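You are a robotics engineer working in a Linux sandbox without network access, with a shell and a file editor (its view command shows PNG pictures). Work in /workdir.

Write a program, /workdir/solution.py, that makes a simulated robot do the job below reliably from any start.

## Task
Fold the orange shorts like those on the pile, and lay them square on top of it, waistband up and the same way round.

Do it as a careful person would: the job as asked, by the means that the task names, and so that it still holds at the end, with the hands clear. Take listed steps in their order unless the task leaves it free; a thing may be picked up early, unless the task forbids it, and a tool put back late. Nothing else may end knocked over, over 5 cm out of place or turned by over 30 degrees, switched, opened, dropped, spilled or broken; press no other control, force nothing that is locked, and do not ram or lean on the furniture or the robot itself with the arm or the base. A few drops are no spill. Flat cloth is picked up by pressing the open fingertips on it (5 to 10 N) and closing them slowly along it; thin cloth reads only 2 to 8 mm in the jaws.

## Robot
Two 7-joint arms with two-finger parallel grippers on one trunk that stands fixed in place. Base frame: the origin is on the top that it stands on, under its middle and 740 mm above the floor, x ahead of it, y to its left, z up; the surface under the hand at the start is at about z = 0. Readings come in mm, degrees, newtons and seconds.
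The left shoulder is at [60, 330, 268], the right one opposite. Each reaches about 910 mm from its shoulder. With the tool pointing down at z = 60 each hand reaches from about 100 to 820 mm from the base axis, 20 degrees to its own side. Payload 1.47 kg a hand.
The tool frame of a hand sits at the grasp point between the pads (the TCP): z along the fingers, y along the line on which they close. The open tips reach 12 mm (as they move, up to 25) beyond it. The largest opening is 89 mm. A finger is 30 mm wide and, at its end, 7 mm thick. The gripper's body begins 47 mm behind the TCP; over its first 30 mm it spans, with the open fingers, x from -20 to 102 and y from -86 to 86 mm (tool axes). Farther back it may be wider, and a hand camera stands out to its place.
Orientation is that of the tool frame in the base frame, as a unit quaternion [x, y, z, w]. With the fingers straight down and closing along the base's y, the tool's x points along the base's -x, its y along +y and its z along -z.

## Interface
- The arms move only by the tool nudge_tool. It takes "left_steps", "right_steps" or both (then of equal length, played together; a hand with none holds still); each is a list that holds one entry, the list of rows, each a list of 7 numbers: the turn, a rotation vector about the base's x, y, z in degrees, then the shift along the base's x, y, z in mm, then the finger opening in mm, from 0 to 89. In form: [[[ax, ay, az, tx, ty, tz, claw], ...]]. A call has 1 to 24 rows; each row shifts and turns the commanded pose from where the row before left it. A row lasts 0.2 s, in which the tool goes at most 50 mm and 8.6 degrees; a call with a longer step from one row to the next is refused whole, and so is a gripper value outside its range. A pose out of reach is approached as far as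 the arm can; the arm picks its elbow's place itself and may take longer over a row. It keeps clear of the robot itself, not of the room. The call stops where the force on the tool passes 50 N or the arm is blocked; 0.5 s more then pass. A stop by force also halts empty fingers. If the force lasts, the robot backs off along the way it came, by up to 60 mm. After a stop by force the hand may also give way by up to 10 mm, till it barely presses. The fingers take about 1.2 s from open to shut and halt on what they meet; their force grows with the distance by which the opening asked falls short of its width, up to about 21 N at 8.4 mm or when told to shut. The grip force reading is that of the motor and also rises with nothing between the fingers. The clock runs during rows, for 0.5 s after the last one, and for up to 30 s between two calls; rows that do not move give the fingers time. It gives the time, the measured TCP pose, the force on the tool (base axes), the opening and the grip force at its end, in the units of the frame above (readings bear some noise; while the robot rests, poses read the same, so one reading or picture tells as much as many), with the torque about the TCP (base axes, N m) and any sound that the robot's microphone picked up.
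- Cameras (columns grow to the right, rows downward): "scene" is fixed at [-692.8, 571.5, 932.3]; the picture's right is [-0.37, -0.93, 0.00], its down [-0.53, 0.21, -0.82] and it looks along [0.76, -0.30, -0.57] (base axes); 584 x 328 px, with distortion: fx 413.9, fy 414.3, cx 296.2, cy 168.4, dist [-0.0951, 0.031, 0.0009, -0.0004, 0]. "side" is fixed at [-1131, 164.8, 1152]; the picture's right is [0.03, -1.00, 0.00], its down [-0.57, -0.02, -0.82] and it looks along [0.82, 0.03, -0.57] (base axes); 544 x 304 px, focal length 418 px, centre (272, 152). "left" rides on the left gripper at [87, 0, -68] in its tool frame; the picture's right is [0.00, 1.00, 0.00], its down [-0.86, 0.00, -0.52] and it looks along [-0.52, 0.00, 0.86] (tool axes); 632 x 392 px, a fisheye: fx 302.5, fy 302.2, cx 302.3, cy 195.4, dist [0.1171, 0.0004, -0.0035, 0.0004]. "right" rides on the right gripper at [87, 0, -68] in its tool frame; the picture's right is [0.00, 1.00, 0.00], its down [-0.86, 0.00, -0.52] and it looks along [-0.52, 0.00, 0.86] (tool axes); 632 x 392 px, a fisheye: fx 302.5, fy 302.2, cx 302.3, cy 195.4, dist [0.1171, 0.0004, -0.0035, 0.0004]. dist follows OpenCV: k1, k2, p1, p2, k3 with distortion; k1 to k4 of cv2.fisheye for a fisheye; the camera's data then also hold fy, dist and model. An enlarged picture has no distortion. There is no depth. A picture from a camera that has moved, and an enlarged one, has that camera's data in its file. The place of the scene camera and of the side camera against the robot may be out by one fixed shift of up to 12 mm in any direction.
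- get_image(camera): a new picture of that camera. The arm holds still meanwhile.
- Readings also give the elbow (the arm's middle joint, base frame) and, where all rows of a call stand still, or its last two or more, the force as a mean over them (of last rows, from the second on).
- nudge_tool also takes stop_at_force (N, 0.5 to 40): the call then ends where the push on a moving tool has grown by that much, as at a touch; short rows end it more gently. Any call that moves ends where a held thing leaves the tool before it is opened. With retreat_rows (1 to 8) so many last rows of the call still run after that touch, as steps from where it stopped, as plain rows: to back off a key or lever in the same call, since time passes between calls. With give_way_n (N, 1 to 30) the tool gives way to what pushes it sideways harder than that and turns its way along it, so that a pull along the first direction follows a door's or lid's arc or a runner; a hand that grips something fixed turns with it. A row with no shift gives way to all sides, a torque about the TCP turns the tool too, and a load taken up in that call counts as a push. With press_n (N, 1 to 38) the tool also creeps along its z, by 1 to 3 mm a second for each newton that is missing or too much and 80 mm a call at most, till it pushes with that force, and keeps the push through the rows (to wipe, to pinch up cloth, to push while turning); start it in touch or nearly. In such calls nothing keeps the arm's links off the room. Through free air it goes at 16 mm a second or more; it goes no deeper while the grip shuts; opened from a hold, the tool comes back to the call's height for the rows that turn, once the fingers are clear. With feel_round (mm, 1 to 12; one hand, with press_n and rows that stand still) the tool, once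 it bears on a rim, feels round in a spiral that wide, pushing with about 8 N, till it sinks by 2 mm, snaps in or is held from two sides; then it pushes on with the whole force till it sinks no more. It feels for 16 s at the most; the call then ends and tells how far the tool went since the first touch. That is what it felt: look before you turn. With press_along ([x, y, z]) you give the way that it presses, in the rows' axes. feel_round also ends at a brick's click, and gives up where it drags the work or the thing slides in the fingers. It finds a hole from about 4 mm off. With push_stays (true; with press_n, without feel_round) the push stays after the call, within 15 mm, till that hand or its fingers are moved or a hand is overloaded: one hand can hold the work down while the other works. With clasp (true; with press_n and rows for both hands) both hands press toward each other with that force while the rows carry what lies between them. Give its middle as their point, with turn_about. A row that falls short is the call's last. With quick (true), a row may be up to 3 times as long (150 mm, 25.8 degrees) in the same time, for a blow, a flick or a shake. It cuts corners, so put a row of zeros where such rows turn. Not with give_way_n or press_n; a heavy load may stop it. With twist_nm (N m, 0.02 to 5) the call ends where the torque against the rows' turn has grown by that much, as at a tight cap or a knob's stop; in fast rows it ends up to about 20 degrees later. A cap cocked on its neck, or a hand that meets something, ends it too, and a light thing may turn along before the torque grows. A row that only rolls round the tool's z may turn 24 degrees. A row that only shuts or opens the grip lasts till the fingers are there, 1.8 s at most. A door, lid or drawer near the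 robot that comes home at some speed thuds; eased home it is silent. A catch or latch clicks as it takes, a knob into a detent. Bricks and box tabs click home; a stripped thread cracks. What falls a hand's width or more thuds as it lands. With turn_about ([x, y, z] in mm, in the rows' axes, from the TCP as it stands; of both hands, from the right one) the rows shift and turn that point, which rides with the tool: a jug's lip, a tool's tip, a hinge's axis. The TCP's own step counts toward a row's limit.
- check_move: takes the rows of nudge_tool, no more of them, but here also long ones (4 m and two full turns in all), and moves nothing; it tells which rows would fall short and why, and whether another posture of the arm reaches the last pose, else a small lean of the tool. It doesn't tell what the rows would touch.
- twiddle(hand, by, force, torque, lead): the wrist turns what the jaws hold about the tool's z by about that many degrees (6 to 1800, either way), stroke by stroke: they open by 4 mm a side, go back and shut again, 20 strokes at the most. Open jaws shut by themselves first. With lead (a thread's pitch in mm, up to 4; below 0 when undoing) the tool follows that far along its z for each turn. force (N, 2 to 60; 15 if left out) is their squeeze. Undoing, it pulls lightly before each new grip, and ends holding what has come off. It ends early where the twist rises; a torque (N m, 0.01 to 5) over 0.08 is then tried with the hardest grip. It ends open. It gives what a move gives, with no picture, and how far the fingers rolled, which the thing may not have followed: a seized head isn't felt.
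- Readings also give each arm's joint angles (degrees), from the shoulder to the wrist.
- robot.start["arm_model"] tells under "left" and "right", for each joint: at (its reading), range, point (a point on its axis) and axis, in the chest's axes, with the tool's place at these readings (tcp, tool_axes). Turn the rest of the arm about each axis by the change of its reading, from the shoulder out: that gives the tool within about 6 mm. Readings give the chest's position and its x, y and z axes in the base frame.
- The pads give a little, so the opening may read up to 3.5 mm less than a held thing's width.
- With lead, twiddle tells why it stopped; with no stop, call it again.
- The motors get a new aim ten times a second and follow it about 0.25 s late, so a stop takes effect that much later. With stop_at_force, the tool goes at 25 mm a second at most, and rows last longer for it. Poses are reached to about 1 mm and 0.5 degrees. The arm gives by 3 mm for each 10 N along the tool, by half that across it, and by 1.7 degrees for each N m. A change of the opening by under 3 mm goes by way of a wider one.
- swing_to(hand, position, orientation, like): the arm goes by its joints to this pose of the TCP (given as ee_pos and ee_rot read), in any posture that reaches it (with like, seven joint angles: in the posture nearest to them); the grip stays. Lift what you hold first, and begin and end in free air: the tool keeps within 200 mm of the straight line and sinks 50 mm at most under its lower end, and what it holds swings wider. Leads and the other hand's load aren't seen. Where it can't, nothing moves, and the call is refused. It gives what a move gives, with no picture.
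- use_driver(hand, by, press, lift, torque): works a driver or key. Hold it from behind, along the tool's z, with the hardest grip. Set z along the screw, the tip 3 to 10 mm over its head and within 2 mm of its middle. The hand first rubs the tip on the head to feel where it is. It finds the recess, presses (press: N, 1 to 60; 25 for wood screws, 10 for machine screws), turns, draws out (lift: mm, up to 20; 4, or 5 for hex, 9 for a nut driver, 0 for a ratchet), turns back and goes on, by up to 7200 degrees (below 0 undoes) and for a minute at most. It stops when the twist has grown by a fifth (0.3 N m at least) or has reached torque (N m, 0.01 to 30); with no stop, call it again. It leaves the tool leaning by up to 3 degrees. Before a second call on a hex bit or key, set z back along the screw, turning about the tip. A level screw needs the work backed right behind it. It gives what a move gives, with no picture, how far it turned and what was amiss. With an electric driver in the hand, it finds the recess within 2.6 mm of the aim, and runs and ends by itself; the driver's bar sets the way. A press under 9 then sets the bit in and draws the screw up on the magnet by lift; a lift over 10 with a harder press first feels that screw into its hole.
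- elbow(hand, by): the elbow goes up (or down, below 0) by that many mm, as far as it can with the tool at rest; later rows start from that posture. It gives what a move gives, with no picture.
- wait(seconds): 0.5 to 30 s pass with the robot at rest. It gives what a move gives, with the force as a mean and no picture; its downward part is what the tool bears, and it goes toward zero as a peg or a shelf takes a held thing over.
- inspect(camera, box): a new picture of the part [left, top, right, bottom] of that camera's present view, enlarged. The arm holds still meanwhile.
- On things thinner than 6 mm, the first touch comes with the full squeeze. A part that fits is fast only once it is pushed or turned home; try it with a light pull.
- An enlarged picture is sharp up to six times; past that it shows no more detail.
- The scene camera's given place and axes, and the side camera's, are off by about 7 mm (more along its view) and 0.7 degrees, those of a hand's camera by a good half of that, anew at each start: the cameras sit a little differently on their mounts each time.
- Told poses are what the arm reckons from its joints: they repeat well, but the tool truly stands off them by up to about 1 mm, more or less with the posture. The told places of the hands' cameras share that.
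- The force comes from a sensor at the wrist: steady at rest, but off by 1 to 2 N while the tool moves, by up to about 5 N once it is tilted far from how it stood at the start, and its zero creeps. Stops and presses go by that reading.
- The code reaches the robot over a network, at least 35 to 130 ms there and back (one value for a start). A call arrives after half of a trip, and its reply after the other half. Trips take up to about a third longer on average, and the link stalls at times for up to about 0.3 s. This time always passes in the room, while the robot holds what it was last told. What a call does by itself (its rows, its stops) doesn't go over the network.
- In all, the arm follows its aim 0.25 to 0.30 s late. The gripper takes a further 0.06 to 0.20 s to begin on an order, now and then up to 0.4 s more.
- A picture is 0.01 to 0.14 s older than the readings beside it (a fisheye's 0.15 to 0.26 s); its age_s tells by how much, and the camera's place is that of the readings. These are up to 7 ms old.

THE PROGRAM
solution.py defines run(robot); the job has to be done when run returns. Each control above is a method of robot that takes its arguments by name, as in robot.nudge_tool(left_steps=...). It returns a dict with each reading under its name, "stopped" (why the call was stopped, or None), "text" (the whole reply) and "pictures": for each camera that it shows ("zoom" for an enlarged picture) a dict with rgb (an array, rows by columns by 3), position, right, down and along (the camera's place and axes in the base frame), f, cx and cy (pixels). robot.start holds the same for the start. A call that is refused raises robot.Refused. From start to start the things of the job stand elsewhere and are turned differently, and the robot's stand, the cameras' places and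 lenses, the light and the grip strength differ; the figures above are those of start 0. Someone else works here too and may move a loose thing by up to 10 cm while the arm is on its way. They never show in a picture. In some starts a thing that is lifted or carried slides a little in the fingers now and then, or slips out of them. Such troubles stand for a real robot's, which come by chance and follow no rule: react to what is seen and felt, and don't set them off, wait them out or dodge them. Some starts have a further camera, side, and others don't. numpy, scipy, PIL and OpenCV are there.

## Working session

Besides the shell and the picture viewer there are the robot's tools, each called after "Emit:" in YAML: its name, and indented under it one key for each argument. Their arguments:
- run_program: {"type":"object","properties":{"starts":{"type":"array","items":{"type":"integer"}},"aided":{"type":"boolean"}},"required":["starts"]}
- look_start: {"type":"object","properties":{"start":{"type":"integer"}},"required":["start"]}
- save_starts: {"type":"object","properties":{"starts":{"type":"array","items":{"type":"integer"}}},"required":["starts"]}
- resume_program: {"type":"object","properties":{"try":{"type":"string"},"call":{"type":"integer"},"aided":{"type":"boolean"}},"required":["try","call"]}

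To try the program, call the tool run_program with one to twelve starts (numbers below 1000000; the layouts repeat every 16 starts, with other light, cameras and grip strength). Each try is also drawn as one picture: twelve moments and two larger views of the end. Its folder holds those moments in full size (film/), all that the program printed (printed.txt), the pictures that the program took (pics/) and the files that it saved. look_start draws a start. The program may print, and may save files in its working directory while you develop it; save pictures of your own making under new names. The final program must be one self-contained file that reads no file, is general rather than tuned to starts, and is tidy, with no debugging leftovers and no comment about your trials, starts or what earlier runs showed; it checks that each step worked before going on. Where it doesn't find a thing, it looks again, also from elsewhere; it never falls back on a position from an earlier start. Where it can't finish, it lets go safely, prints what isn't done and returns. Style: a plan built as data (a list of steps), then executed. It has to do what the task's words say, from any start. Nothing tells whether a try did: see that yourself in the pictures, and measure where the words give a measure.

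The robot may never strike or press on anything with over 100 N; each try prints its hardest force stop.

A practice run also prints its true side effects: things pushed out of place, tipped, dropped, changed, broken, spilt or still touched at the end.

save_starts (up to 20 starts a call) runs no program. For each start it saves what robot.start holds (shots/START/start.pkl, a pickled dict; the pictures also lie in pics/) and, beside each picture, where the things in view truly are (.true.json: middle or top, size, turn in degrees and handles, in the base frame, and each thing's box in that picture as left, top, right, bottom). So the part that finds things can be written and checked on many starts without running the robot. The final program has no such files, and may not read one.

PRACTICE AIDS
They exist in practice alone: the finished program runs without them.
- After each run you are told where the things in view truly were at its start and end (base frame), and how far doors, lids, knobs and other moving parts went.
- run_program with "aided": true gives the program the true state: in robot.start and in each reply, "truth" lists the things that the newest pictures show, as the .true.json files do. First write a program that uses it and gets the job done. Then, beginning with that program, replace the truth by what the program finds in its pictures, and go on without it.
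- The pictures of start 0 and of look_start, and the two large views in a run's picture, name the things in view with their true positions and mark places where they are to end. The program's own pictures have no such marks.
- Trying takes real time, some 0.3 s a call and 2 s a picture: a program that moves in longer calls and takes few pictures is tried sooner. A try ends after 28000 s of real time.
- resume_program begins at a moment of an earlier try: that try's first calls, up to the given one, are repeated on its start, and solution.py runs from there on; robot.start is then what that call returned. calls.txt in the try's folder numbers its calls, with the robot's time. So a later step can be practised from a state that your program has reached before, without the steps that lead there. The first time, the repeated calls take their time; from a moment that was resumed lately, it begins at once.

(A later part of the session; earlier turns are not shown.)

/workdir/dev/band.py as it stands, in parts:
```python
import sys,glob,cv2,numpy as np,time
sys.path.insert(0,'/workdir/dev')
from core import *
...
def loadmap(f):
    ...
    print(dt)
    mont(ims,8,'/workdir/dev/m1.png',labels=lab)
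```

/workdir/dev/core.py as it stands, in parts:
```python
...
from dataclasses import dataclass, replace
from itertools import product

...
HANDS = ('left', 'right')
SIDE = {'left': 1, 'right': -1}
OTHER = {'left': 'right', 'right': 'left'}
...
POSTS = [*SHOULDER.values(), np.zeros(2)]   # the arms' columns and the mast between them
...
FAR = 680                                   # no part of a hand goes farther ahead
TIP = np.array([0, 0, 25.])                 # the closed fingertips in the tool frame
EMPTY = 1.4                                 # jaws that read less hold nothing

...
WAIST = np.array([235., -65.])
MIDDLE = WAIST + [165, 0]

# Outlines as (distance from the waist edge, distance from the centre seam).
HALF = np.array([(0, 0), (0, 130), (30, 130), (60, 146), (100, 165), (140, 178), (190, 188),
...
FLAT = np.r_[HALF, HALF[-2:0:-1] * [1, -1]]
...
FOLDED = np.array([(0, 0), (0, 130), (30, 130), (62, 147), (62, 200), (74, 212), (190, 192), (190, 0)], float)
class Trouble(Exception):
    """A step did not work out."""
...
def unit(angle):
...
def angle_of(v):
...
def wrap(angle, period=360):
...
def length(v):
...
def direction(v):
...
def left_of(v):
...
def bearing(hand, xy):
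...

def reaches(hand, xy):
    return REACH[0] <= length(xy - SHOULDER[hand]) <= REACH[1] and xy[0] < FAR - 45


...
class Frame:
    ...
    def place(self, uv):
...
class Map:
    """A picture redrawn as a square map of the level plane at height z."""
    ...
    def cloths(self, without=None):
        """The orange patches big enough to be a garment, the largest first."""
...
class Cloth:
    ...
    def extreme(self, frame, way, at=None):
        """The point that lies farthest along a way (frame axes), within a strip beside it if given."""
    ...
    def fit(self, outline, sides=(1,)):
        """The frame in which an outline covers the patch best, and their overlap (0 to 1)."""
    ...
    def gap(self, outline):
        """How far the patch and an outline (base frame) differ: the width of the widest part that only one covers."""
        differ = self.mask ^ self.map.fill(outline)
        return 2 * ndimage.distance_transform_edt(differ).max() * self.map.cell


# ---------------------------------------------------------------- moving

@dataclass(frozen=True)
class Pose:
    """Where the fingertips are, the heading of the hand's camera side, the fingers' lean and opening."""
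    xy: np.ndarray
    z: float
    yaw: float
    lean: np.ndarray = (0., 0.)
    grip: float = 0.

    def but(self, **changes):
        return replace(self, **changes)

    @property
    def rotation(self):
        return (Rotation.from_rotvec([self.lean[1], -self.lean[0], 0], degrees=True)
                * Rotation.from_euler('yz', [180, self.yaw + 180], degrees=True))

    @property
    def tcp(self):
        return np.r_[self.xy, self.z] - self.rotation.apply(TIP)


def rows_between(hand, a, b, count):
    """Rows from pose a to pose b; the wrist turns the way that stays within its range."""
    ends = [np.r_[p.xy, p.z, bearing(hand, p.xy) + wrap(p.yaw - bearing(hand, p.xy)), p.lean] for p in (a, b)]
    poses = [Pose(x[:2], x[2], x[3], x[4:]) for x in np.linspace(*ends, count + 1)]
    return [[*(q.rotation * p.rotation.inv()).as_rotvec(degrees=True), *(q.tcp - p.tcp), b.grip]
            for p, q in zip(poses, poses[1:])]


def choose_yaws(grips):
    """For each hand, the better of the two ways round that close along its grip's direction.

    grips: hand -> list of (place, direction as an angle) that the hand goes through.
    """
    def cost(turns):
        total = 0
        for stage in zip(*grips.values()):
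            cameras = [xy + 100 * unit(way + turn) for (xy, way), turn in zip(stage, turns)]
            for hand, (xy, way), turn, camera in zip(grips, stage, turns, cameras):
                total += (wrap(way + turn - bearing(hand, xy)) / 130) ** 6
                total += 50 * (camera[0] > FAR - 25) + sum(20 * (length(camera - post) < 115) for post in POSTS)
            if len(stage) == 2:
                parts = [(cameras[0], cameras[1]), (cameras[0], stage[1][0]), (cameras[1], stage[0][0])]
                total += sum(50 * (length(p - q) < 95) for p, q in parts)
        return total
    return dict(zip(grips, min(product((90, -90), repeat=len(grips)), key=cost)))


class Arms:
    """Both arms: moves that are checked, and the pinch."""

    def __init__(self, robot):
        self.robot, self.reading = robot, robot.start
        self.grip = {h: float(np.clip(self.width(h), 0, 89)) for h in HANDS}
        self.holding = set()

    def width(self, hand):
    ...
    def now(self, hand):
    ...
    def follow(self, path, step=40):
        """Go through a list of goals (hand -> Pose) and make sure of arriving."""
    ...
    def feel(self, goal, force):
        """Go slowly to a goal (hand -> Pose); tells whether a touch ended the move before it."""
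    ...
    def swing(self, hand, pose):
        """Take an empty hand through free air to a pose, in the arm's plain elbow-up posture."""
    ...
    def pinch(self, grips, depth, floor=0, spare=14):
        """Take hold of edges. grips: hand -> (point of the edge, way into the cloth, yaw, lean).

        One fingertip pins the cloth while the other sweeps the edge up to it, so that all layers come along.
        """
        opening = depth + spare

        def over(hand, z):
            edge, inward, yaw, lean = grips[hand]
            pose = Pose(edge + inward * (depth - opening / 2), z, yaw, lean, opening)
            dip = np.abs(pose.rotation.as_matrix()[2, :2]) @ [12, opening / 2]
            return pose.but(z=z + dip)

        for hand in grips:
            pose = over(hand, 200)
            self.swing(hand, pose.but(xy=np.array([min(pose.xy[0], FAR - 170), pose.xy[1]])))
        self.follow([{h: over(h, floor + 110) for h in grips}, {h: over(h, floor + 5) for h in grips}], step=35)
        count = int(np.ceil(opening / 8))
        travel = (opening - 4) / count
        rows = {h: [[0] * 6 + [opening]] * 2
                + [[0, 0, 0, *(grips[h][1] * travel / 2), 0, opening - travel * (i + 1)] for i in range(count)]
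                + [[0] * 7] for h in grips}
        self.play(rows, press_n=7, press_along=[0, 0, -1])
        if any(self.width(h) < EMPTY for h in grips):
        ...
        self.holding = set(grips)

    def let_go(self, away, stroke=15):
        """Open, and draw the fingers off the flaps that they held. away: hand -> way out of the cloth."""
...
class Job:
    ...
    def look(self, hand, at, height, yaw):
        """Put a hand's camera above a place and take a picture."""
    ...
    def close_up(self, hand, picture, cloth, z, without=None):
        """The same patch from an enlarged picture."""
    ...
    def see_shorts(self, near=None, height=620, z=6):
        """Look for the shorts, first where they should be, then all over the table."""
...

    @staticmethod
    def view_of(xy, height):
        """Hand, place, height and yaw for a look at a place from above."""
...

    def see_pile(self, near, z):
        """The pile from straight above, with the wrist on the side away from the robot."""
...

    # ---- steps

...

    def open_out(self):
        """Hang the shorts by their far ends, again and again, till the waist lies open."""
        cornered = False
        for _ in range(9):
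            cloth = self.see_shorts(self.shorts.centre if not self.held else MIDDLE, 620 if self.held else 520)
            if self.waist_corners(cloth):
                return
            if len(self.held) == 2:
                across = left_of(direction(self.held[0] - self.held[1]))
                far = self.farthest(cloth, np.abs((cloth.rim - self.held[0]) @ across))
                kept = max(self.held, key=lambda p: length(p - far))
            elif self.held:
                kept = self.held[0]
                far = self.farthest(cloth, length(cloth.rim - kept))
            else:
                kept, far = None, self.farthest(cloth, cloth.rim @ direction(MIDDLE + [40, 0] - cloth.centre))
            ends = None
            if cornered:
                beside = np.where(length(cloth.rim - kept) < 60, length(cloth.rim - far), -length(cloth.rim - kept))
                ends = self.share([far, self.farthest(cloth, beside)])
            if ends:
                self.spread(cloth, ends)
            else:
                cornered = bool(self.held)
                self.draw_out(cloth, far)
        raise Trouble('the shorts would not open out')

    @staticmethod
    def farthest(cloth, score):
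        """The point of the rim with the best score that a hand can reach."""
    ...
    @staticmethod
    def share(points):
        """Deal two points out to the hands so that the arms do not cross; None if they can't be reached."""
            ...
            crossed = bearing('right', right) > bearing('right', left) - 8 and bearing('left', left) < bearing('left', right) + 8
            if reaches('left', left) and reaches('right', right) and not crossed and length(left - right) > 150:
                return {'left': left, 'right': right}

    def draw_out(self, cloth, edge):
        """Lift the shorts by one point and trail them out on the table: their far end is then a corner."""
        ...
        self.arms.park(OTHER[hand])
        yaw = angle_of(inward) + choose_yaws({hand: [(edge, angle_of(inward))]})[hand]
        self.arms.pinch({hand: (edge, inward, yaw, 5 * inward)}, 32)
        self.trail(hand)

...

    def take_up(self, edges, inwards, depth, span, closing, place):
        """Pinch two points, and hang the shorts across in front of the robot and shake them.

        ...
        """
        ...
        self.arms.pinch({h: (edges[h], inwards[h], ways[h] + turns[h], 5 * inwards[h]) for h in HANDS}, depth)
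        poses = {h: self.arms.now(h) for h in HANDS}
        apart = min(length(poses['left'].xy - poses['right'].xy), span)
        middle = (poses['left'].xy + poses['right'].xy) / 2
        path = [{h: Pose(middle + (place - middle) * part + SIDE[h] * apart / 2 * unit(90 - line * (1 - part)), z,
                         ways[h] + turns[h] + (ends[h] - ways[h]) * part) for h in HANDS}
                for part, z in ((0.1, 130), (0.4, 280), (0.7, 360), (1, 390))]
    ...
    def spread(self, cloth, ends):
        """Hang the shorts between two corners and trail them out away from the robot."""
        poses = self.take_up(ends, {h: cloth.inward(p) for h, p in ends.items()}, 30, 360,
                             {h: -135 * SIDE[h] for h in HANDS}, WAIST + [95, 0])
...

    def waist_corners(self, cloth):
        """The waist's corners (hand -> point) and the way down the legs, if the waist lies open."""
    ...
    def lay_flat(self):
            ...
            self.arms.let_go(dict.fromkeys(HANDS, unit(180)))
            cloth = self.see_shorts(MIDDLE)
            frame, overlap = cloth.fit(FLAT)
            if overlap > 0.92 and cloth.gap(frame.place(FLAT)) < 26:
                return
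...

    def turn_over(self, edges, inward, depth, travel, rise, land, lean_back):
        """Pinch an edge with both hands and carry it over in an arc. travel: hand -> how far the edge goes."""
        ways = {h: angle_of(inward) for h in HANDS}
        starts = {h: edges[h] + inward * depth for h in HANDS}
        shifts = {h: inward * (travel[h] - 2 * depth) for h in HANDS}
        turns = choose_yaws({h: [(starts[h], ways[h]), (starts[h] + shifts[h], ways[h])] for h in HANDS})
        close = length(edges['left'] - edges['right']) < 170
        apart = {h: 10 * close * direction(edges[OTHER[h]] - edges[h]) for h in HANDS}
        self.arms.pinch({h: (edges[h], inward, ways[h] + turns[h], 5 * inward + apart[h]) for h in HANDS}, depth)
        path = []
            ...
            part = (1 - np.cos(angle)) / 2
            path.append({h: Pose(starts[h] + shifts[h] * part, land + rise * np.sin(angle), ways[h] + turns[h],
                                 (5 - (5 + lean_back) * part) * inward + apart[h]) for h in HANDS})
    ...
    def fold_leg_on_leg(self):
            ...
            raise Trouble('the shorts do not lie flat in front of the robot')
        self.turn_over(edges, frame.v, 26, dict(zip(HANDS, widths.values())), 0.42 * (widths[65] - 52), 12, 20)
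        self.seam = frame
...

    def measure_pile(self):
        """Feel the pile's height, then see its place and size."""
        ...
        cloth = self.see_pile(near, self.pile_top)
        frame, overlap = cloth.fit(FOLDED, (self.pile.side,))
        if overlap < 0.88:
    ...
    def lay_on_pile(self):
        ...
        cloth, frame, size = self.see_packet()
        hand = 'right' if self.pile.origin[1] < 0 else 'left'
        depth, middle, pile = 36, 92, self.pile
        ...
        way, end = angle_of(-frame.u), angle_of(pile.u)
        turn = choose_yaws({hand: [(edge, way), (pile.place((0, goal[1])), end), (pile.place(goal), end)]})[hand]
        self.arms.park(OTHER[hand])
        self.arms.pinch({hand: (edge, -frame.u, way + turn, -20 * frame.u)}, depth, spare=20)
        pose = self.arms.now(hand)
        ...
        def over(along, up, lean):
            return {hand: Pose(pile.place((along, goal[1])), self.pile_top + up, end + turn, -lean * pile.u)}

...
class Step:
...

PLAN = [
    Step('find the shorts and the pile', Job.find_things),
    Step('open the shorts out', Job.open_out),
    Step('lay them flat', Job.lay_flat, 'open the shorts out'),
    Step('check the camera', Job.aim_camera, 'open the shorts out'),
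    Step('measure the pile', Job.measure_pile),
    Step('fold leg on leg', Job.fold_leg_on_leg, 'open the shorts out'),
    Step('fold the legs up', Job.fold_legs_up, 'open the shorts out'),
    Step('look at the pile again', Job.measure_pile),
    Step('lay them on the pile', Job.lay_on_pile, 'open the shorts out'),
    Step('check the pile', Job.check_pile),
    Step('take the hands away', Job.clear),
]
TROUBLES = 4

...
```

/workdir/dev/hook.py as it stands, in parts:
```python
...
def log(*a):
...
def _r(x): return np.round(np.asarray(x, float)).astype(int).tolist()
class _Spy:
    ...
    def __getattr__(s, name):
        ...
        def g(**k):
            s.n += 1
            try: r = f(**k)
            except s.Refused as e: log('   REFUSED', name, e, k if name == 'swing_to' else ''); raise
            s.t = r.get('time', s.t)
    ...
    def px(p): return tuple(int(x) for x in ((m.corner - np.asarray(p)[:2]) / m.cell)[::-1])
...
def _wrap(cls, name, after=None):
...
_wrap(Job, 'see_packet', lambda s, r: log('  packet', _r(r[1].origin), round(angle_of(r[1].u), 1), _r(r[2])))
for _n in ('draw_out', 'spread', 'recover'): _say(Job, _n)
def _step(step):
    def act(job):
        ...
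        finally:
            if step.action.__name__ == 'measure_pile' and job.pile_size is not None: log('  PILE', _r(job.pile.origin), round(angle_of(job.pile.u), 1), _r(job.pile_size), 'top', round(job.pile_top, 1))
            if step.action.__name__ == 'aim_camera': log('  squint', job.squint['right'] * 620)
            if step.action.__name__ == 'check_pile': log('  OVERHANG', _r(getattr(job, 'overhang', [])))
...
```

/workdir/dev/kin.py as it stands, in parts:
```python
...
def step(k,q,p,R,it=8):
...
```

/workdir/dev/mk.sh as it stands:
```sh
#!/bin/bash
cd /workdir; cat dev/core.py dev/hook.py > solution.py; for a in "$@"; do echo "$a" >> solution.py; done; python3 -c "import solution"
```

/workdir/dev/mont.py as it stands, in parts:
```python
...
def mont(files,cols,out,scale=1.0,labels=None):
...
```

```bash
cd /workdir; cp dev/core.py dev/core_v1.py; python3 - <<'E'
s=open('dev/core.py').read()
def rep(a,b,cnt=1):
    global s
    assert s.count(a)==cnt,(s.count(a),a)
    s=s.replace(a,b)
def between(a,b,new):
    global s
    i=s.index(a); j=s.index(b,i); s=s[:i]+new+s[j:]

rep('''        return 2 * ndimage.distance_transform_edt(differ).max() * self.map.cell
''','''        return 2 * ndimage.distance_transform_edt(differ).max() * self.map.cell

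    def lines_along_rim(self):
        """Points of dark lines that run a waistband's width inside the rim.

        Each row: the cell, the heading toward the rim, and how clearly two finer lines show on that side.
        """
        grey = np.log(self.map.rgb[..., :2].astype(np.float32) @ np.float32([0.7, 0.3]) + 3)
        inside = ndimage.binary_erosion(self.mask, iterations=2).astype(np.uint8)
        n = len(grey)
        wide = int(1.42 * n)
        hits = []
        for angle in range(0, 180, 10):
            turn = cv2.getRotationMatrix2D((n / 2, n / 2), angle, 1) + [0, 0, (wide - n) / 2]
            back = cv2.invertAffineTransform(turn)
            within = cv2.warpAffine(inside, turn, (wide, wide)) > 0
            dark = ndimage.gaussian_filter(cv2.warpAffine(grey, turn, (wide, wide), flags=cv2.INTER_CUBIC), (1.3, 4), order=(2, 0))
            crests = within & (dark > 0.012) & (dark == ndimage.maximum_filter1d(dark, 17, 0))
            for sign in (1, -1):
                r, c = np.nonzero(crests & np.roll(within, -sign * 20, 0) & ~np.roll(within, -sign * 50, 0))
                second, between, third, beyond = (dark[(r + sign * d) % wide, c] for d in (7, 11, 16, 20))
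                cells = np.clip(np.rint(np.c_[c, r] @ back[:, :2].T + back[:, 2]), 0, n - 1)[:, ::-1]
                hits.append(np.c_[cells, np.full(len(r), 180 * (sign > 0) - angle),
                                  second - between, third - between, third - beyond])
        return np.concatenate(hits)

    @cached_property
    def waistband(self):
        """The longest seam that shows along the rim, if it is long enough to be the waistband's."""
        hits = self.lines_along_rim()
        cells = hits[:, :2].astype(int)
        bands = []
        for heading in range(0, 360, 20):
            near = np.abs(wrap(hits[:, 2] - heading)) <= 25
            drawn = np.zeros(self.mask.shape, np.uint8)
            drawn[tuple(cells[near].T)] = 1
            tips = (tuple(int(x) for x in np.rint(8 + s * unit(heading + 90)[::-1])) for s in (7, -7))
            labels = cv2.connectedComponents(cv2.dilate(drawn, cv2.line(np.zeros((17, 17), np.uint8), *tips, 1, 2)))[1]
            label_of = labels[tuple(cells.T)] * near
            for label in set(label_of) - {0}:
                seam = self.map.xy(cells[label_of == label])
                ends = seam[np.argsort(seam @ unit(heading + 90))[[0, -1]]]
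                span = length(ends[1] - ends[0])
                if span > 200 or span > 150 and np.median(hits[label_of == label, 3:], 0).min() > 0.003:
                    bands.append(Band(seam, ends, left_of(direction(ends[1] - ends[0])), span))
        return max(bands, key=lambda band: band.span, default=None)


@dataclass
class Band:
    """The seam under the waistband: its points, its ends, the way down the legs and its length."""
    seam: np.ndarray
    ends: np.ndarray
    down: np.ndarray
    span: float

    def edge_points(self, inset):
        """Two points of the waist's edge, so far in from its ends."""
        across = direction(self.ends[1] - self.ends[0])
        places = (self.ends[0] + inset * across, self.ends[1] - inset * across)
        return [np.median(self.seam[np.argsort(np.abs((self.seam - p) @ across))[:40]], 0) - BAND * self.down for p in places]
''')
rep('from itertools import product','from functools import cached_property\nfrom itertools import product')
rep("# Outlines as","BAND = 30                                   # the waistband's width\n\n# Outlines as")

between('def choose_yaws','class Arms','''def awkwardness(grips):
    """How hard on the wrists, and how near to things, hands are. grips: hand -> (place, yaw)."""
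    cameras = {h: xy + 100 * unit(yaw) for h, (xy, yaw) in grips.items()}
    total = 0
    for hand, (xy, yaw) in grips.items():
        camera = cameras[hand]
        total += (wrap(yaw - bearing(hand, xy)) / 130) ** 12 + (max(camera[0] + 30 - FAR, 0) / 6) ** 2
        total += sum(20 * (length(camera - post) < 115) for post in POSTS)
        if len(grips) == 2:
            total += sum(50 * (length(camera - part) < 95) for part in (cameras[OTHER[hand]], grips[OTHER[hand]][0]))
    return total


def choose_yaws(grips, slants=(0,)):
    """For each hand, the yaws that close the jaws along its grip's directions with the least awkwardness.

    grips: hand -> list of (place, direction as an angle) that the hand goes through.
    slants: by how much the first direction may be missed.
    """
    def yaws(choice):
        return {h: [way + turn + slant * (i == 0) for i, (_, way) in enumerate(grips[h])] for h, (turn, slant) in zip(grips, choice)}

    def cost(choice):
        stages = zip(*([(xy, yaw) for (xy, _), yaw in zip(grips[h], ys)] for h, ys in yaws(choice).items()))
        return sum(awkwardness(dict(zip(grips, stage))) for stage in stages) + sum((slant / 15) ** 2 for _, slant in choice)

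    return yaws(min(product(product((90, -90), slants), repeat=len(grips)), key=cost))


def closing_way(yaw, inward):
    """The direction along which jaws at that yaw close, taken into the cloth."""
    way = unit(yaw + 90)
    return way * np.sign(way @ inward)


''')
rep('''        for hand in grips:
            pose = over(hand, 200)
''','''        for hand in sorted(grips, key=lambda h: -self.now(h).z):
            pose = over(hand, 200)
''')

between('    def see_pile','    # ---- steps','''    def see_pile(self, near, z, turn=101):
        """The pile from straight above, with the hand turned aside from the arm."""
        hand = nearer_hand(near)
        at = near + [25, 0]
        picture = self.look(hand, at, z + PILE_VIEW, bearing(hand, at) + SIDE[hand] * turn)
        found = Map(picture, near, 260, z, 2.0).cloths()
        if not found:
            raise Trouble('the pile is not where it was')
        return self.close_up(hand, picture, min(found, key=lambda c: length(c.centre - near)), z)

''')
rep('def reaches(hand, xy):','''def nearer_hand(xy):
    return 'right' if xy[1] < 0 else 'left'


def reaches(hand, xy):''')
rep("EMPTY = 1.4 ","PILE_VIEW = 370                             # a camera's height over what it measures\nEMPTY = 1.4 ")

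between('    def open_out','    @staticmethod\n    def farthest','''    def open_out(self):
        """Hang the shorts by their far ends, again and again, till the waistband lies open."""
        cornered, spreads = False, 0
        for _ in range(9):
            cloth = self.see_shorts(self.shorts.centre if not self.held else MIDDLE, 620 if self.held else 520)
            if self.waist_grips(cloth, 150 if len(self.held) == 2 else 215):
                return
            if len(self.held) == 2:
                across = left_of(direction(self.held[0] - self.held[1]))
                far = self.farthest(cloth, np.abs((cloth.rim - self.held[0]) @ across))
                kept = max(self.held, key=lambda p: length(p - far))
            elif self.held:
                kept = self.held[0]
                far = self.farthest(cloth, length(cloth.rim - kept))
            else:
                kept, far = None, self.farthest(cloth, cloth.rim @ direction(MIDDLE + [40, 0] - cloth.centre))
            ends = None
            if cornered and spreads < 2:
                beside = np.where(length(cloth.rim - kept) < 60, length(cloth.rim - far), -length(cloth.rim - kept))
                ends = self.share([far, self.farthest(cloth, beside)])
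            if ends:
                spreads += 1
                self.spread(cloth, ends)
            else:
                cornered, spreads = bool(self.held), 0
                self.draw_out(cloth, far)
        raise Trouble('the shorts would not open out')

''')
rep('''        yaw = angle_of(inward) + choose_yaws({hand: [(edge, angle_of(inward))]})[hand]
        self.arms.pinch({hand: (edge, inward, yaw, 5 * inward)}, 32)
''','''        yaw = choose_yaws({hand: [(edge, angle_of(inward))]}, SLANTS)[hand][0]
        self.arms.pinch({hand: (edge, inward, yaw, 5 * inward)}, 32)
''')
rep('''            edge, inward, yaw, lean = grips[hand]
            pose = Pose(edge + inward * (depth - opening / 2), z, yaw, lean, opening)
''','''            edge, _, yaw, lean = grips[hand]
            pose = Pose(edge + inwards[hand] * (depth - opening / 2), z, yaw, lean, opening)
''')
rep("*(grips[h][1] * travel / 2)","*(inwards[h] * travel / 2)")
rep('''        def over(hand, z):
            edge, _''','''        inwards = {h: closing_way(yaw, inward) for h, (_, inward, yaw, _) in grips.items()}

        def over(hand, z):
            edge, _''')
rep("EMPTY = 1.4 ","SLANTS = (0, -15, 15, -30, 30)              # how far a pinch of a corner may be askew\nEMPTY = 1.4 ")

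between('    def take_up','        poses = {h: self.arms.now(h) for h in HANDS}\n        apart','''    def take_up(self, edges, inwards, spare, span, closing, place):
        """Pinch two points, and hang the shorts across in front of the robot and shake them.

        closing: hand -> the direction in which its jaws are to close then. Gives the hands' poses.
        """
        line = wrap(90 - angle_of(edges['left'] - edges['right']))
        goals = {h: place + [0, SIDE[h] * span / 2] for h in HANDS}
        ways = {h: angle_of(inwards[h]) for h in HANDS}
        ends = {h: ways[h] + line + wrap(closing[h] - ways[h] - line, 180) for h in HANDS}
        yaws = choose_yaws({h: [(edges[h] + 20 * inwards[h], ways[h]), (goals[h], ends[h]), (goals[h] - [90, 0], ends[h])]
                            for h in HANDS}, SLANTS)
        self.arms.pinch({h: (edges[h], inwards[h], yaws[h][0], 5 * inwards[h]) for h in HANDS}, 30, spare=spare)
''')
rep("ways[h] + turns[h] + (ends[h] - ways[h]) * part)","yaws[h][0] + (yaws[h][1] - yaws[h][0]) * part)")
rep("for h, p in ends.items()}, 30, 360,","for h, p in ends.items()}, 14, 360,")

between('    def waist_corners','    def turn_over','''    def waist_grips(self, cloth, least):
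        """Where the hands take the waistband (hand -> point), if that much of it lies open."""
        band = cloth.waistband
        return band and band.span > least and self.share(band.edge_points(22), 100)

    def hang_by_waist(self, cloth):
        """Shake the shorts out by the waist and trail them down flat, the legs ahead."""
        edges = self.waist_grips(cloth, 150)
        if not edges:
            raise Trouble('the waistband does not lie open')
        self.held = []
        poses = self.take_up(edges, dict.fromkeys(HANDS, cloth.waistband.down), 22, length(edges['left'] - edges['right']),
                             dict.fromkeys(HANDS, 0), WAIST + [150, 0])
        self.arms.follow([{h: p.but(xy=np.array([WAIST[0] + ahead, p.xy[1]]), z=z, lean=np.array([lean, 0]))
                           for h, p in poses.items()}
                          for ahead, z, lean in ((330, 345, 25), (345, 285, 25), (190, 120, 15), (78, 25, 8), (30, 8, 5))], step=35)
        self.arms.let_go(dict.fromkeys(HANDS, unit(180)), stroke=22)

    def lay_flat(self):
        """Hang the shorts by the waist till they lie flat; a corner of it that is tucked in drops out when they hang by the hems."""
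        cloth = self.shorts
        for attempt in range(5):
            self.hang_by_waist(cloth)
            cloth = self.see_shorts(MIDDLE)
            frame, overlap = cloth.fit(FLAT)
            tucked = not self.waist_grips(cloth, 232)
            if not tucked and overlap > 0.925 and cloth.gap(frame.place(FLAT)) < 26:
                return
            if tucked or attempt % 2:
                hems = self.share([frame.place(cloth.extreme(frame, (1, side))) for side in (1, -1)])
                if overlap < 0.7 or not hems:
                    break
                self.spread(cloth, hems)
                cloth = self.see_shorts(MIDDLE)
        raise Trouble('the shorts would not lie flat')

''')
rep('''    def share(points):''','''    def share(points, apart=150):''')
rep("length(left - right) > 150","length(left - right) > apart")
rep('''        ways = {h: angle_of(inward) for h in HANDS}
        starts =''','''        way = angle_of(inward)
        starts =''')
rep("turns = choose_yaws({h: [(starts[h], ways[h]), (starts[h] + shifts[h], ways[h])] for h in HANDS})","yaws = choose_yaws({h: [(starts[h], way), (starts[h] + shifts[h], way)] for h in HANDS})")
rep("(edges[h], inward, ways[h] + turns[h], 5 * inward + apart[h])","(edges[h], inward, yaws[h][0], 5 * inward + apart[h])")
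rep("land + rise * np.sin(angle), ways[h] + turns[h],","land + rise * np.sin(angle), yaws[h][0],")
rep("self.turn_over(edges, frame.v, 26, dict(zip(HANDS, widths.values())), 0.42 * (widths[65] - 52), 12, 20)","self.turn_over(edges, frame.v, 30, dict(zip(HANDS, widths.values())), 0.42 * (widths[65] - 60), 12, 20)")
rep('''        cloth = self.see_shorts(MIDDLE)
        frame, overlap = cloth.fit(FLAT)
        frame = replace(frame, side=-self.pile.side)''','''        cloth = self.shorts
        frame, overlap = cloth.fit(FLAT)
        frame = replace(frame, side=-self.pile.side)''')

between('    def measure_pile','        frame, overlap = cloth.fit(FOLDED, (self.pile.side,))','''    def feel_pile(self):
        """Touch the top of the pile for its height."""
        spot = self.pile.place((70, 110))
        hand = nearer_hand(spot)
        pose = Pose(spot, 200, bearing(hand, spot), -15 * unit(bearing(hand, spot)))
        self.arms.swing(hand, pose)
        self.arms.follow([{hand: pose.but(z=130)}])
        touched = self.arms.feel({hand: pose.but(z=10)}, 3)
        top = self.arms.now(hand).z - 2
        self.arms.follow([{hand: pose.but(grip=45)}])
        if not touched:
            raise Trouble('the pile is not where it was')
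        self.pile_top = top

    def aim_camera(self):
        """Two looks at the pile, with the hand turned round between them, show how far its camera's aim is off."""
        hand = nearer_hand(self.pile.origin)
        self.squint[hand] = np.zeros(2)
        places, axes = [], []
        for turn in (101, -101):
            self.measure_pile(turn)
            yaw = self.arms.now(hand).yaw
            places.append(self.pile.place((95, 70)))
            axes.append(np.array([unit(yaw), unit(yaw + 90)]).T)
        error = np.linalg.solve(axes[0] - axes[1], places[0] - places[1])
        if length(error) > 16:
            raise Trouble('the pile moved between two looks')
        self.squint[hand] = error / PILE_VIEW

    def measure_pile(self, turn=101):
        """The pile's place and size, from its three straight edges."""
        cloth = self.see_pile(self.pile.place((100, 90)), self.pile_top, turn)
''')
rep("hand = 'right' if self.pile.origin[1] < 0 else 'left'","hand = nearer_hand(self.pile.origin)")
rep("turn = choose_yaws({hand: [(edge, way), (pile.place((0, goal[1])), end), (pile.place(goal), end)]})[hand]","first, _, last = choose_yaws({hand: [(edge, way), (pile.place((0, goal[1])), end), (pile.place(goal), end)]})[hand]")
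rep("(edge, -frame.u, way + turn, -20 * frame.u)","(edge, -frame.u, first, -20 * frame.u)")
rep("end + turn","last",2)
between("PLAN = [","TROUBLES",'''PLAN = [
    Step('find the shorts and the pile', Job.find_things),
    Step("feel the pile's height", Job.feel_pile, 'find the shorts and the pile'),
    Step('check the camera', Job.aim_camera, 'find the shorts and the pile'),
    Step('open the shorts out', Job.open_out),
    Step('lay them flat', Job.lay_flat, 'open the shorts out'),
    Step('fold leg on leg', Job.fold_leg_on_leg, 'open the shorts out'),
    Step('fold the legs up', Job.fold_legs_up, 'open the shorts out'),
    Step('measure the pile', Job.measure_pile),
    Step('lay them on the pile', Job.lay_on_pile, 'open the shorts out'),
    Step('check the pile', Job.check_pile),
    Step('take the hands away', Job.clear),
]
''')
open('dev/core.py','w').write(s)

h=open('dev/hook.py').read()
h=h.replace("if step.action.__name__ == 'measure_pile' and job.pile_size is not None: log('  PILE', _r(job.pile.origin), round(angle_of(job.pile.u), 1), _r(job.pile_size), 'top', round(job.pile_top, 1))\n            ","")
h=h.replace("job.squint['right'] * 620","job.squint['right'] * 370")
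h=h.replace("for _n in ('draw_out', 'spread', 'recover')","_wrap(Job, 'measure_pile', lambda s, r, *a: log('  PILE', np.round(s.pile.origin, 1), round(angle_of(s.pile.u), 1), _r(s.pile_size), 'top', round(s.pile_top, 1)))\n_wrap(Job, 'waist_grips', lambda s, r, c, l: log('  band', c.waistband and round(c.waistband.span), bool(r)))\nfor _n in ('draw_out', 'spread', 'hang_by_waist', 'recover')")
h=h.replace("            s.n += 1\n","            s.n += 1\n            if s.t > globals().get('T_MAX', 1e9): raise SystemExit\n")
open('dev/hook.py','w').write(h)
E
sed -n '/def pinch/,/def let_go/p' dev/core.py; cat > dev/t2.py <<'E'
import sys; sys.path.insert(0,'/workdir/dev')
from band import *
ims=[];lab=[]
for s,k in ((13,9),(13,10),(13,12),(13,14),(6,6),(9,23),(6,4),(4,14),(4,15),(1,11),(1,13),(1,10),(0,15),(0,9),(4,24),(1,15)):
    c,t=loadmap(f'/workdir/runs/016_start{s}/m{k:02d}.npz'); b=c.waistband
    im=c.map.rgb[...,::-1].copy(); px=lambda q:tuple(int(x) for x in ((c.map.corner-q)/c.map.cell)[::-1])
    e=Job.share(b.edge_points(22),100)
    for q in b.edge_points(22): cv2.line(im,px(q),px(q+30*b.down),(255,255,0),2); cv2.circle(im,px(q),4,(255,0,255),-1)
    ims.append(cv2.resize(im,(400,400))); lab.append(f'{s} {k} {b.span:.0f} {bool(e)}')
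mont(ims,4,'/workdir/dev/m1.png',labels=lab)
E
python3 dev/t2.py
```

```text
    def pinch(self, grips, depth, floor=0, spare=14):
        """Take hold of edges. grips: hand -> (point of the edge, way into the cloth, yaw, lean).

        One fingertip pins the cloth while the other sweeps the edge up to it, so that all layers come along.
        """
        opening = depth + spare

        inwards = {h: closing_way(yaw, inward) for h, (_, inward, yaw, _) in grips.items()}

        def over(hand, z):
            edge, _, yaw, lean = grips[hand]
            pose = Pose(edge + inwards[hand] * (depth - opening / 2), z, yaw, lean, opening)
            dip = np.abs(pose.rotation.as_matrix()[2, :2]) @ [12, opening / 2]
            return pose.but(z=z + dip)

        for hand in sorted(grips, key=lambda h: -self.now(h).z):
            pose = over(hand, 200)
            self.swing(hand, pose.but(xy=np.array([min(pose.xy[0], FAR - 170), pose.xy[1]])))
        self.follow([{h: over(h, floor + 110) for h in grips}, {h: over(h, floor + 5) for h in grips}], step=35)
        count = int(np.ceil(opening / 8))
        travel = (opening - 4) / count
        rows = {h: [[0] * 6 + [opening]] * 2
                + [[0, 0, 0, *(inwards[h] * travel / 2), 0, opening - travel * (i + 1)] for i in range(count)]
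                + [[0] * 7] for h in grips}
        self.play(rows, press_n=7, press_along=[0, 0, -1])
        if any(self.width(h) < EMPTY for h in grips):
            raise Trouble('the pinch caught no cloth')
        self.holding = set(grips)

    def let_go(self, away, stroke=15):
```

View /workdir/dev/m1.png

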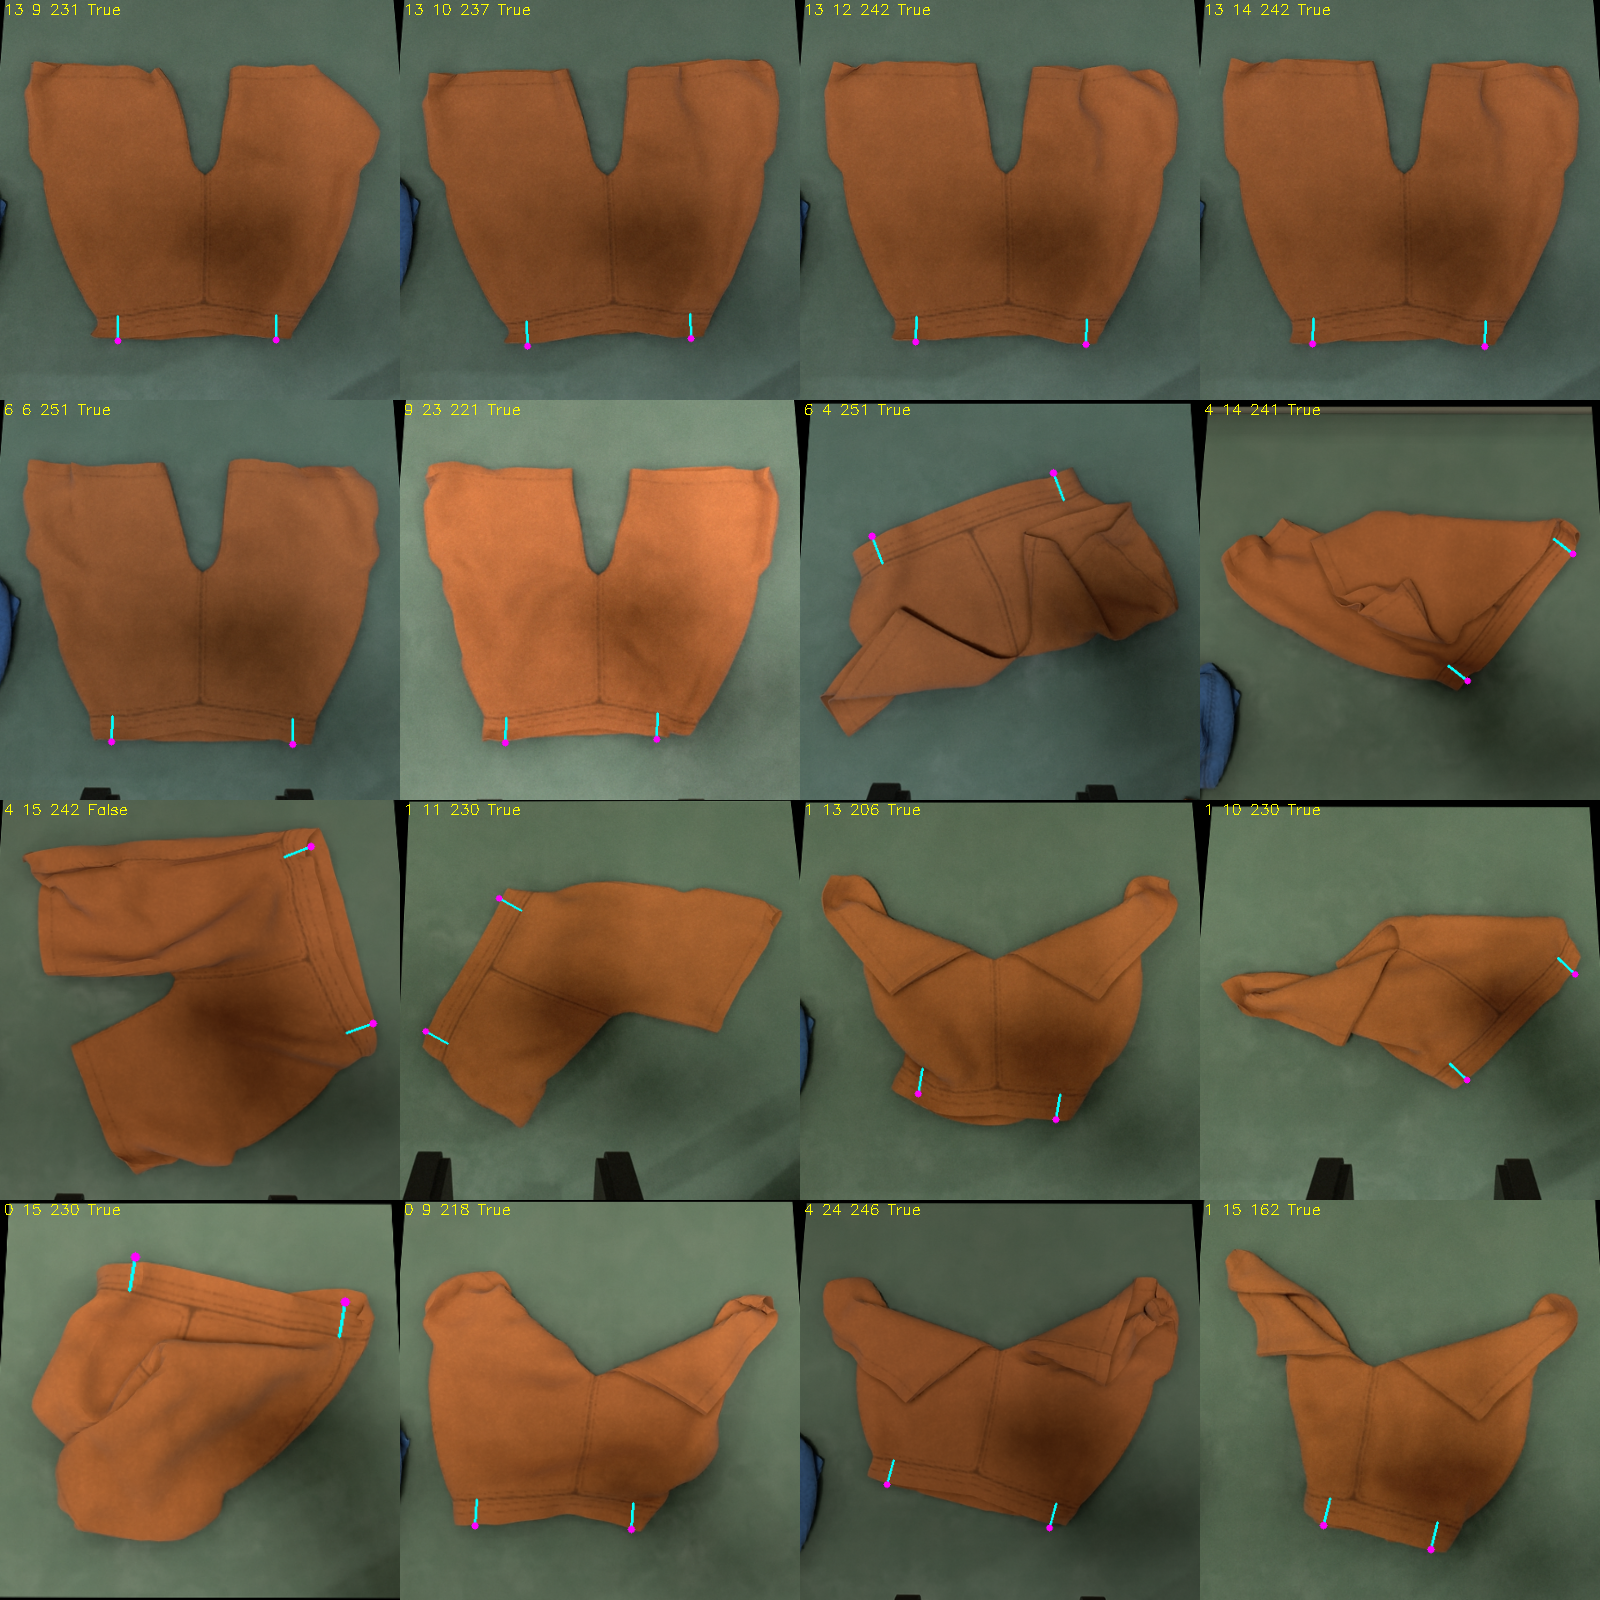

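```bash
cd /workdir; python3 - <<'E'
s=open('dev/core.py').read()
a="tucked = not self.waist_grips(cloth, 232)"
assert a in s
s=s.replace(a,"tucked = cloth.extreme(frame, (0, 1), 25)[1] - cloth.extreme(frame, (0, -1), 25)[1] < 236")
s=s.replace("        opening = depth + spare\n\n        inwards","        opening = depth + spare\n        inwards")
open('dev/core.py','w').write(s)
E
cat > dev/t3.py <<'E'
import sys; sys.path.insert(0,'/workdir/dev')
from band import *
for s,k in ((13,9),(13,10),(13,12),(13,14),(6,6),(9,23)):
    c,t=loadmap(f'/workdir/runs/016_start{s}/m{k:02d}.npz'); f,o=c.fit(FLAT)
    print(s,k,round(c.extreme(f,(0,1),25)[1]-c.extreme(f,(0,-1),25)[1]))
E
python3 dev/t3.py; dev/mk.sh "TROUBLES=2" "T_MAX=290"; python3 -m pyflakes solution.py 2>&1 | head
```

```text
13 9 243
13 10 254
13 12 253
13 14 254
6 6 258
9 23 251
python3.13: No module named pyflakes
```

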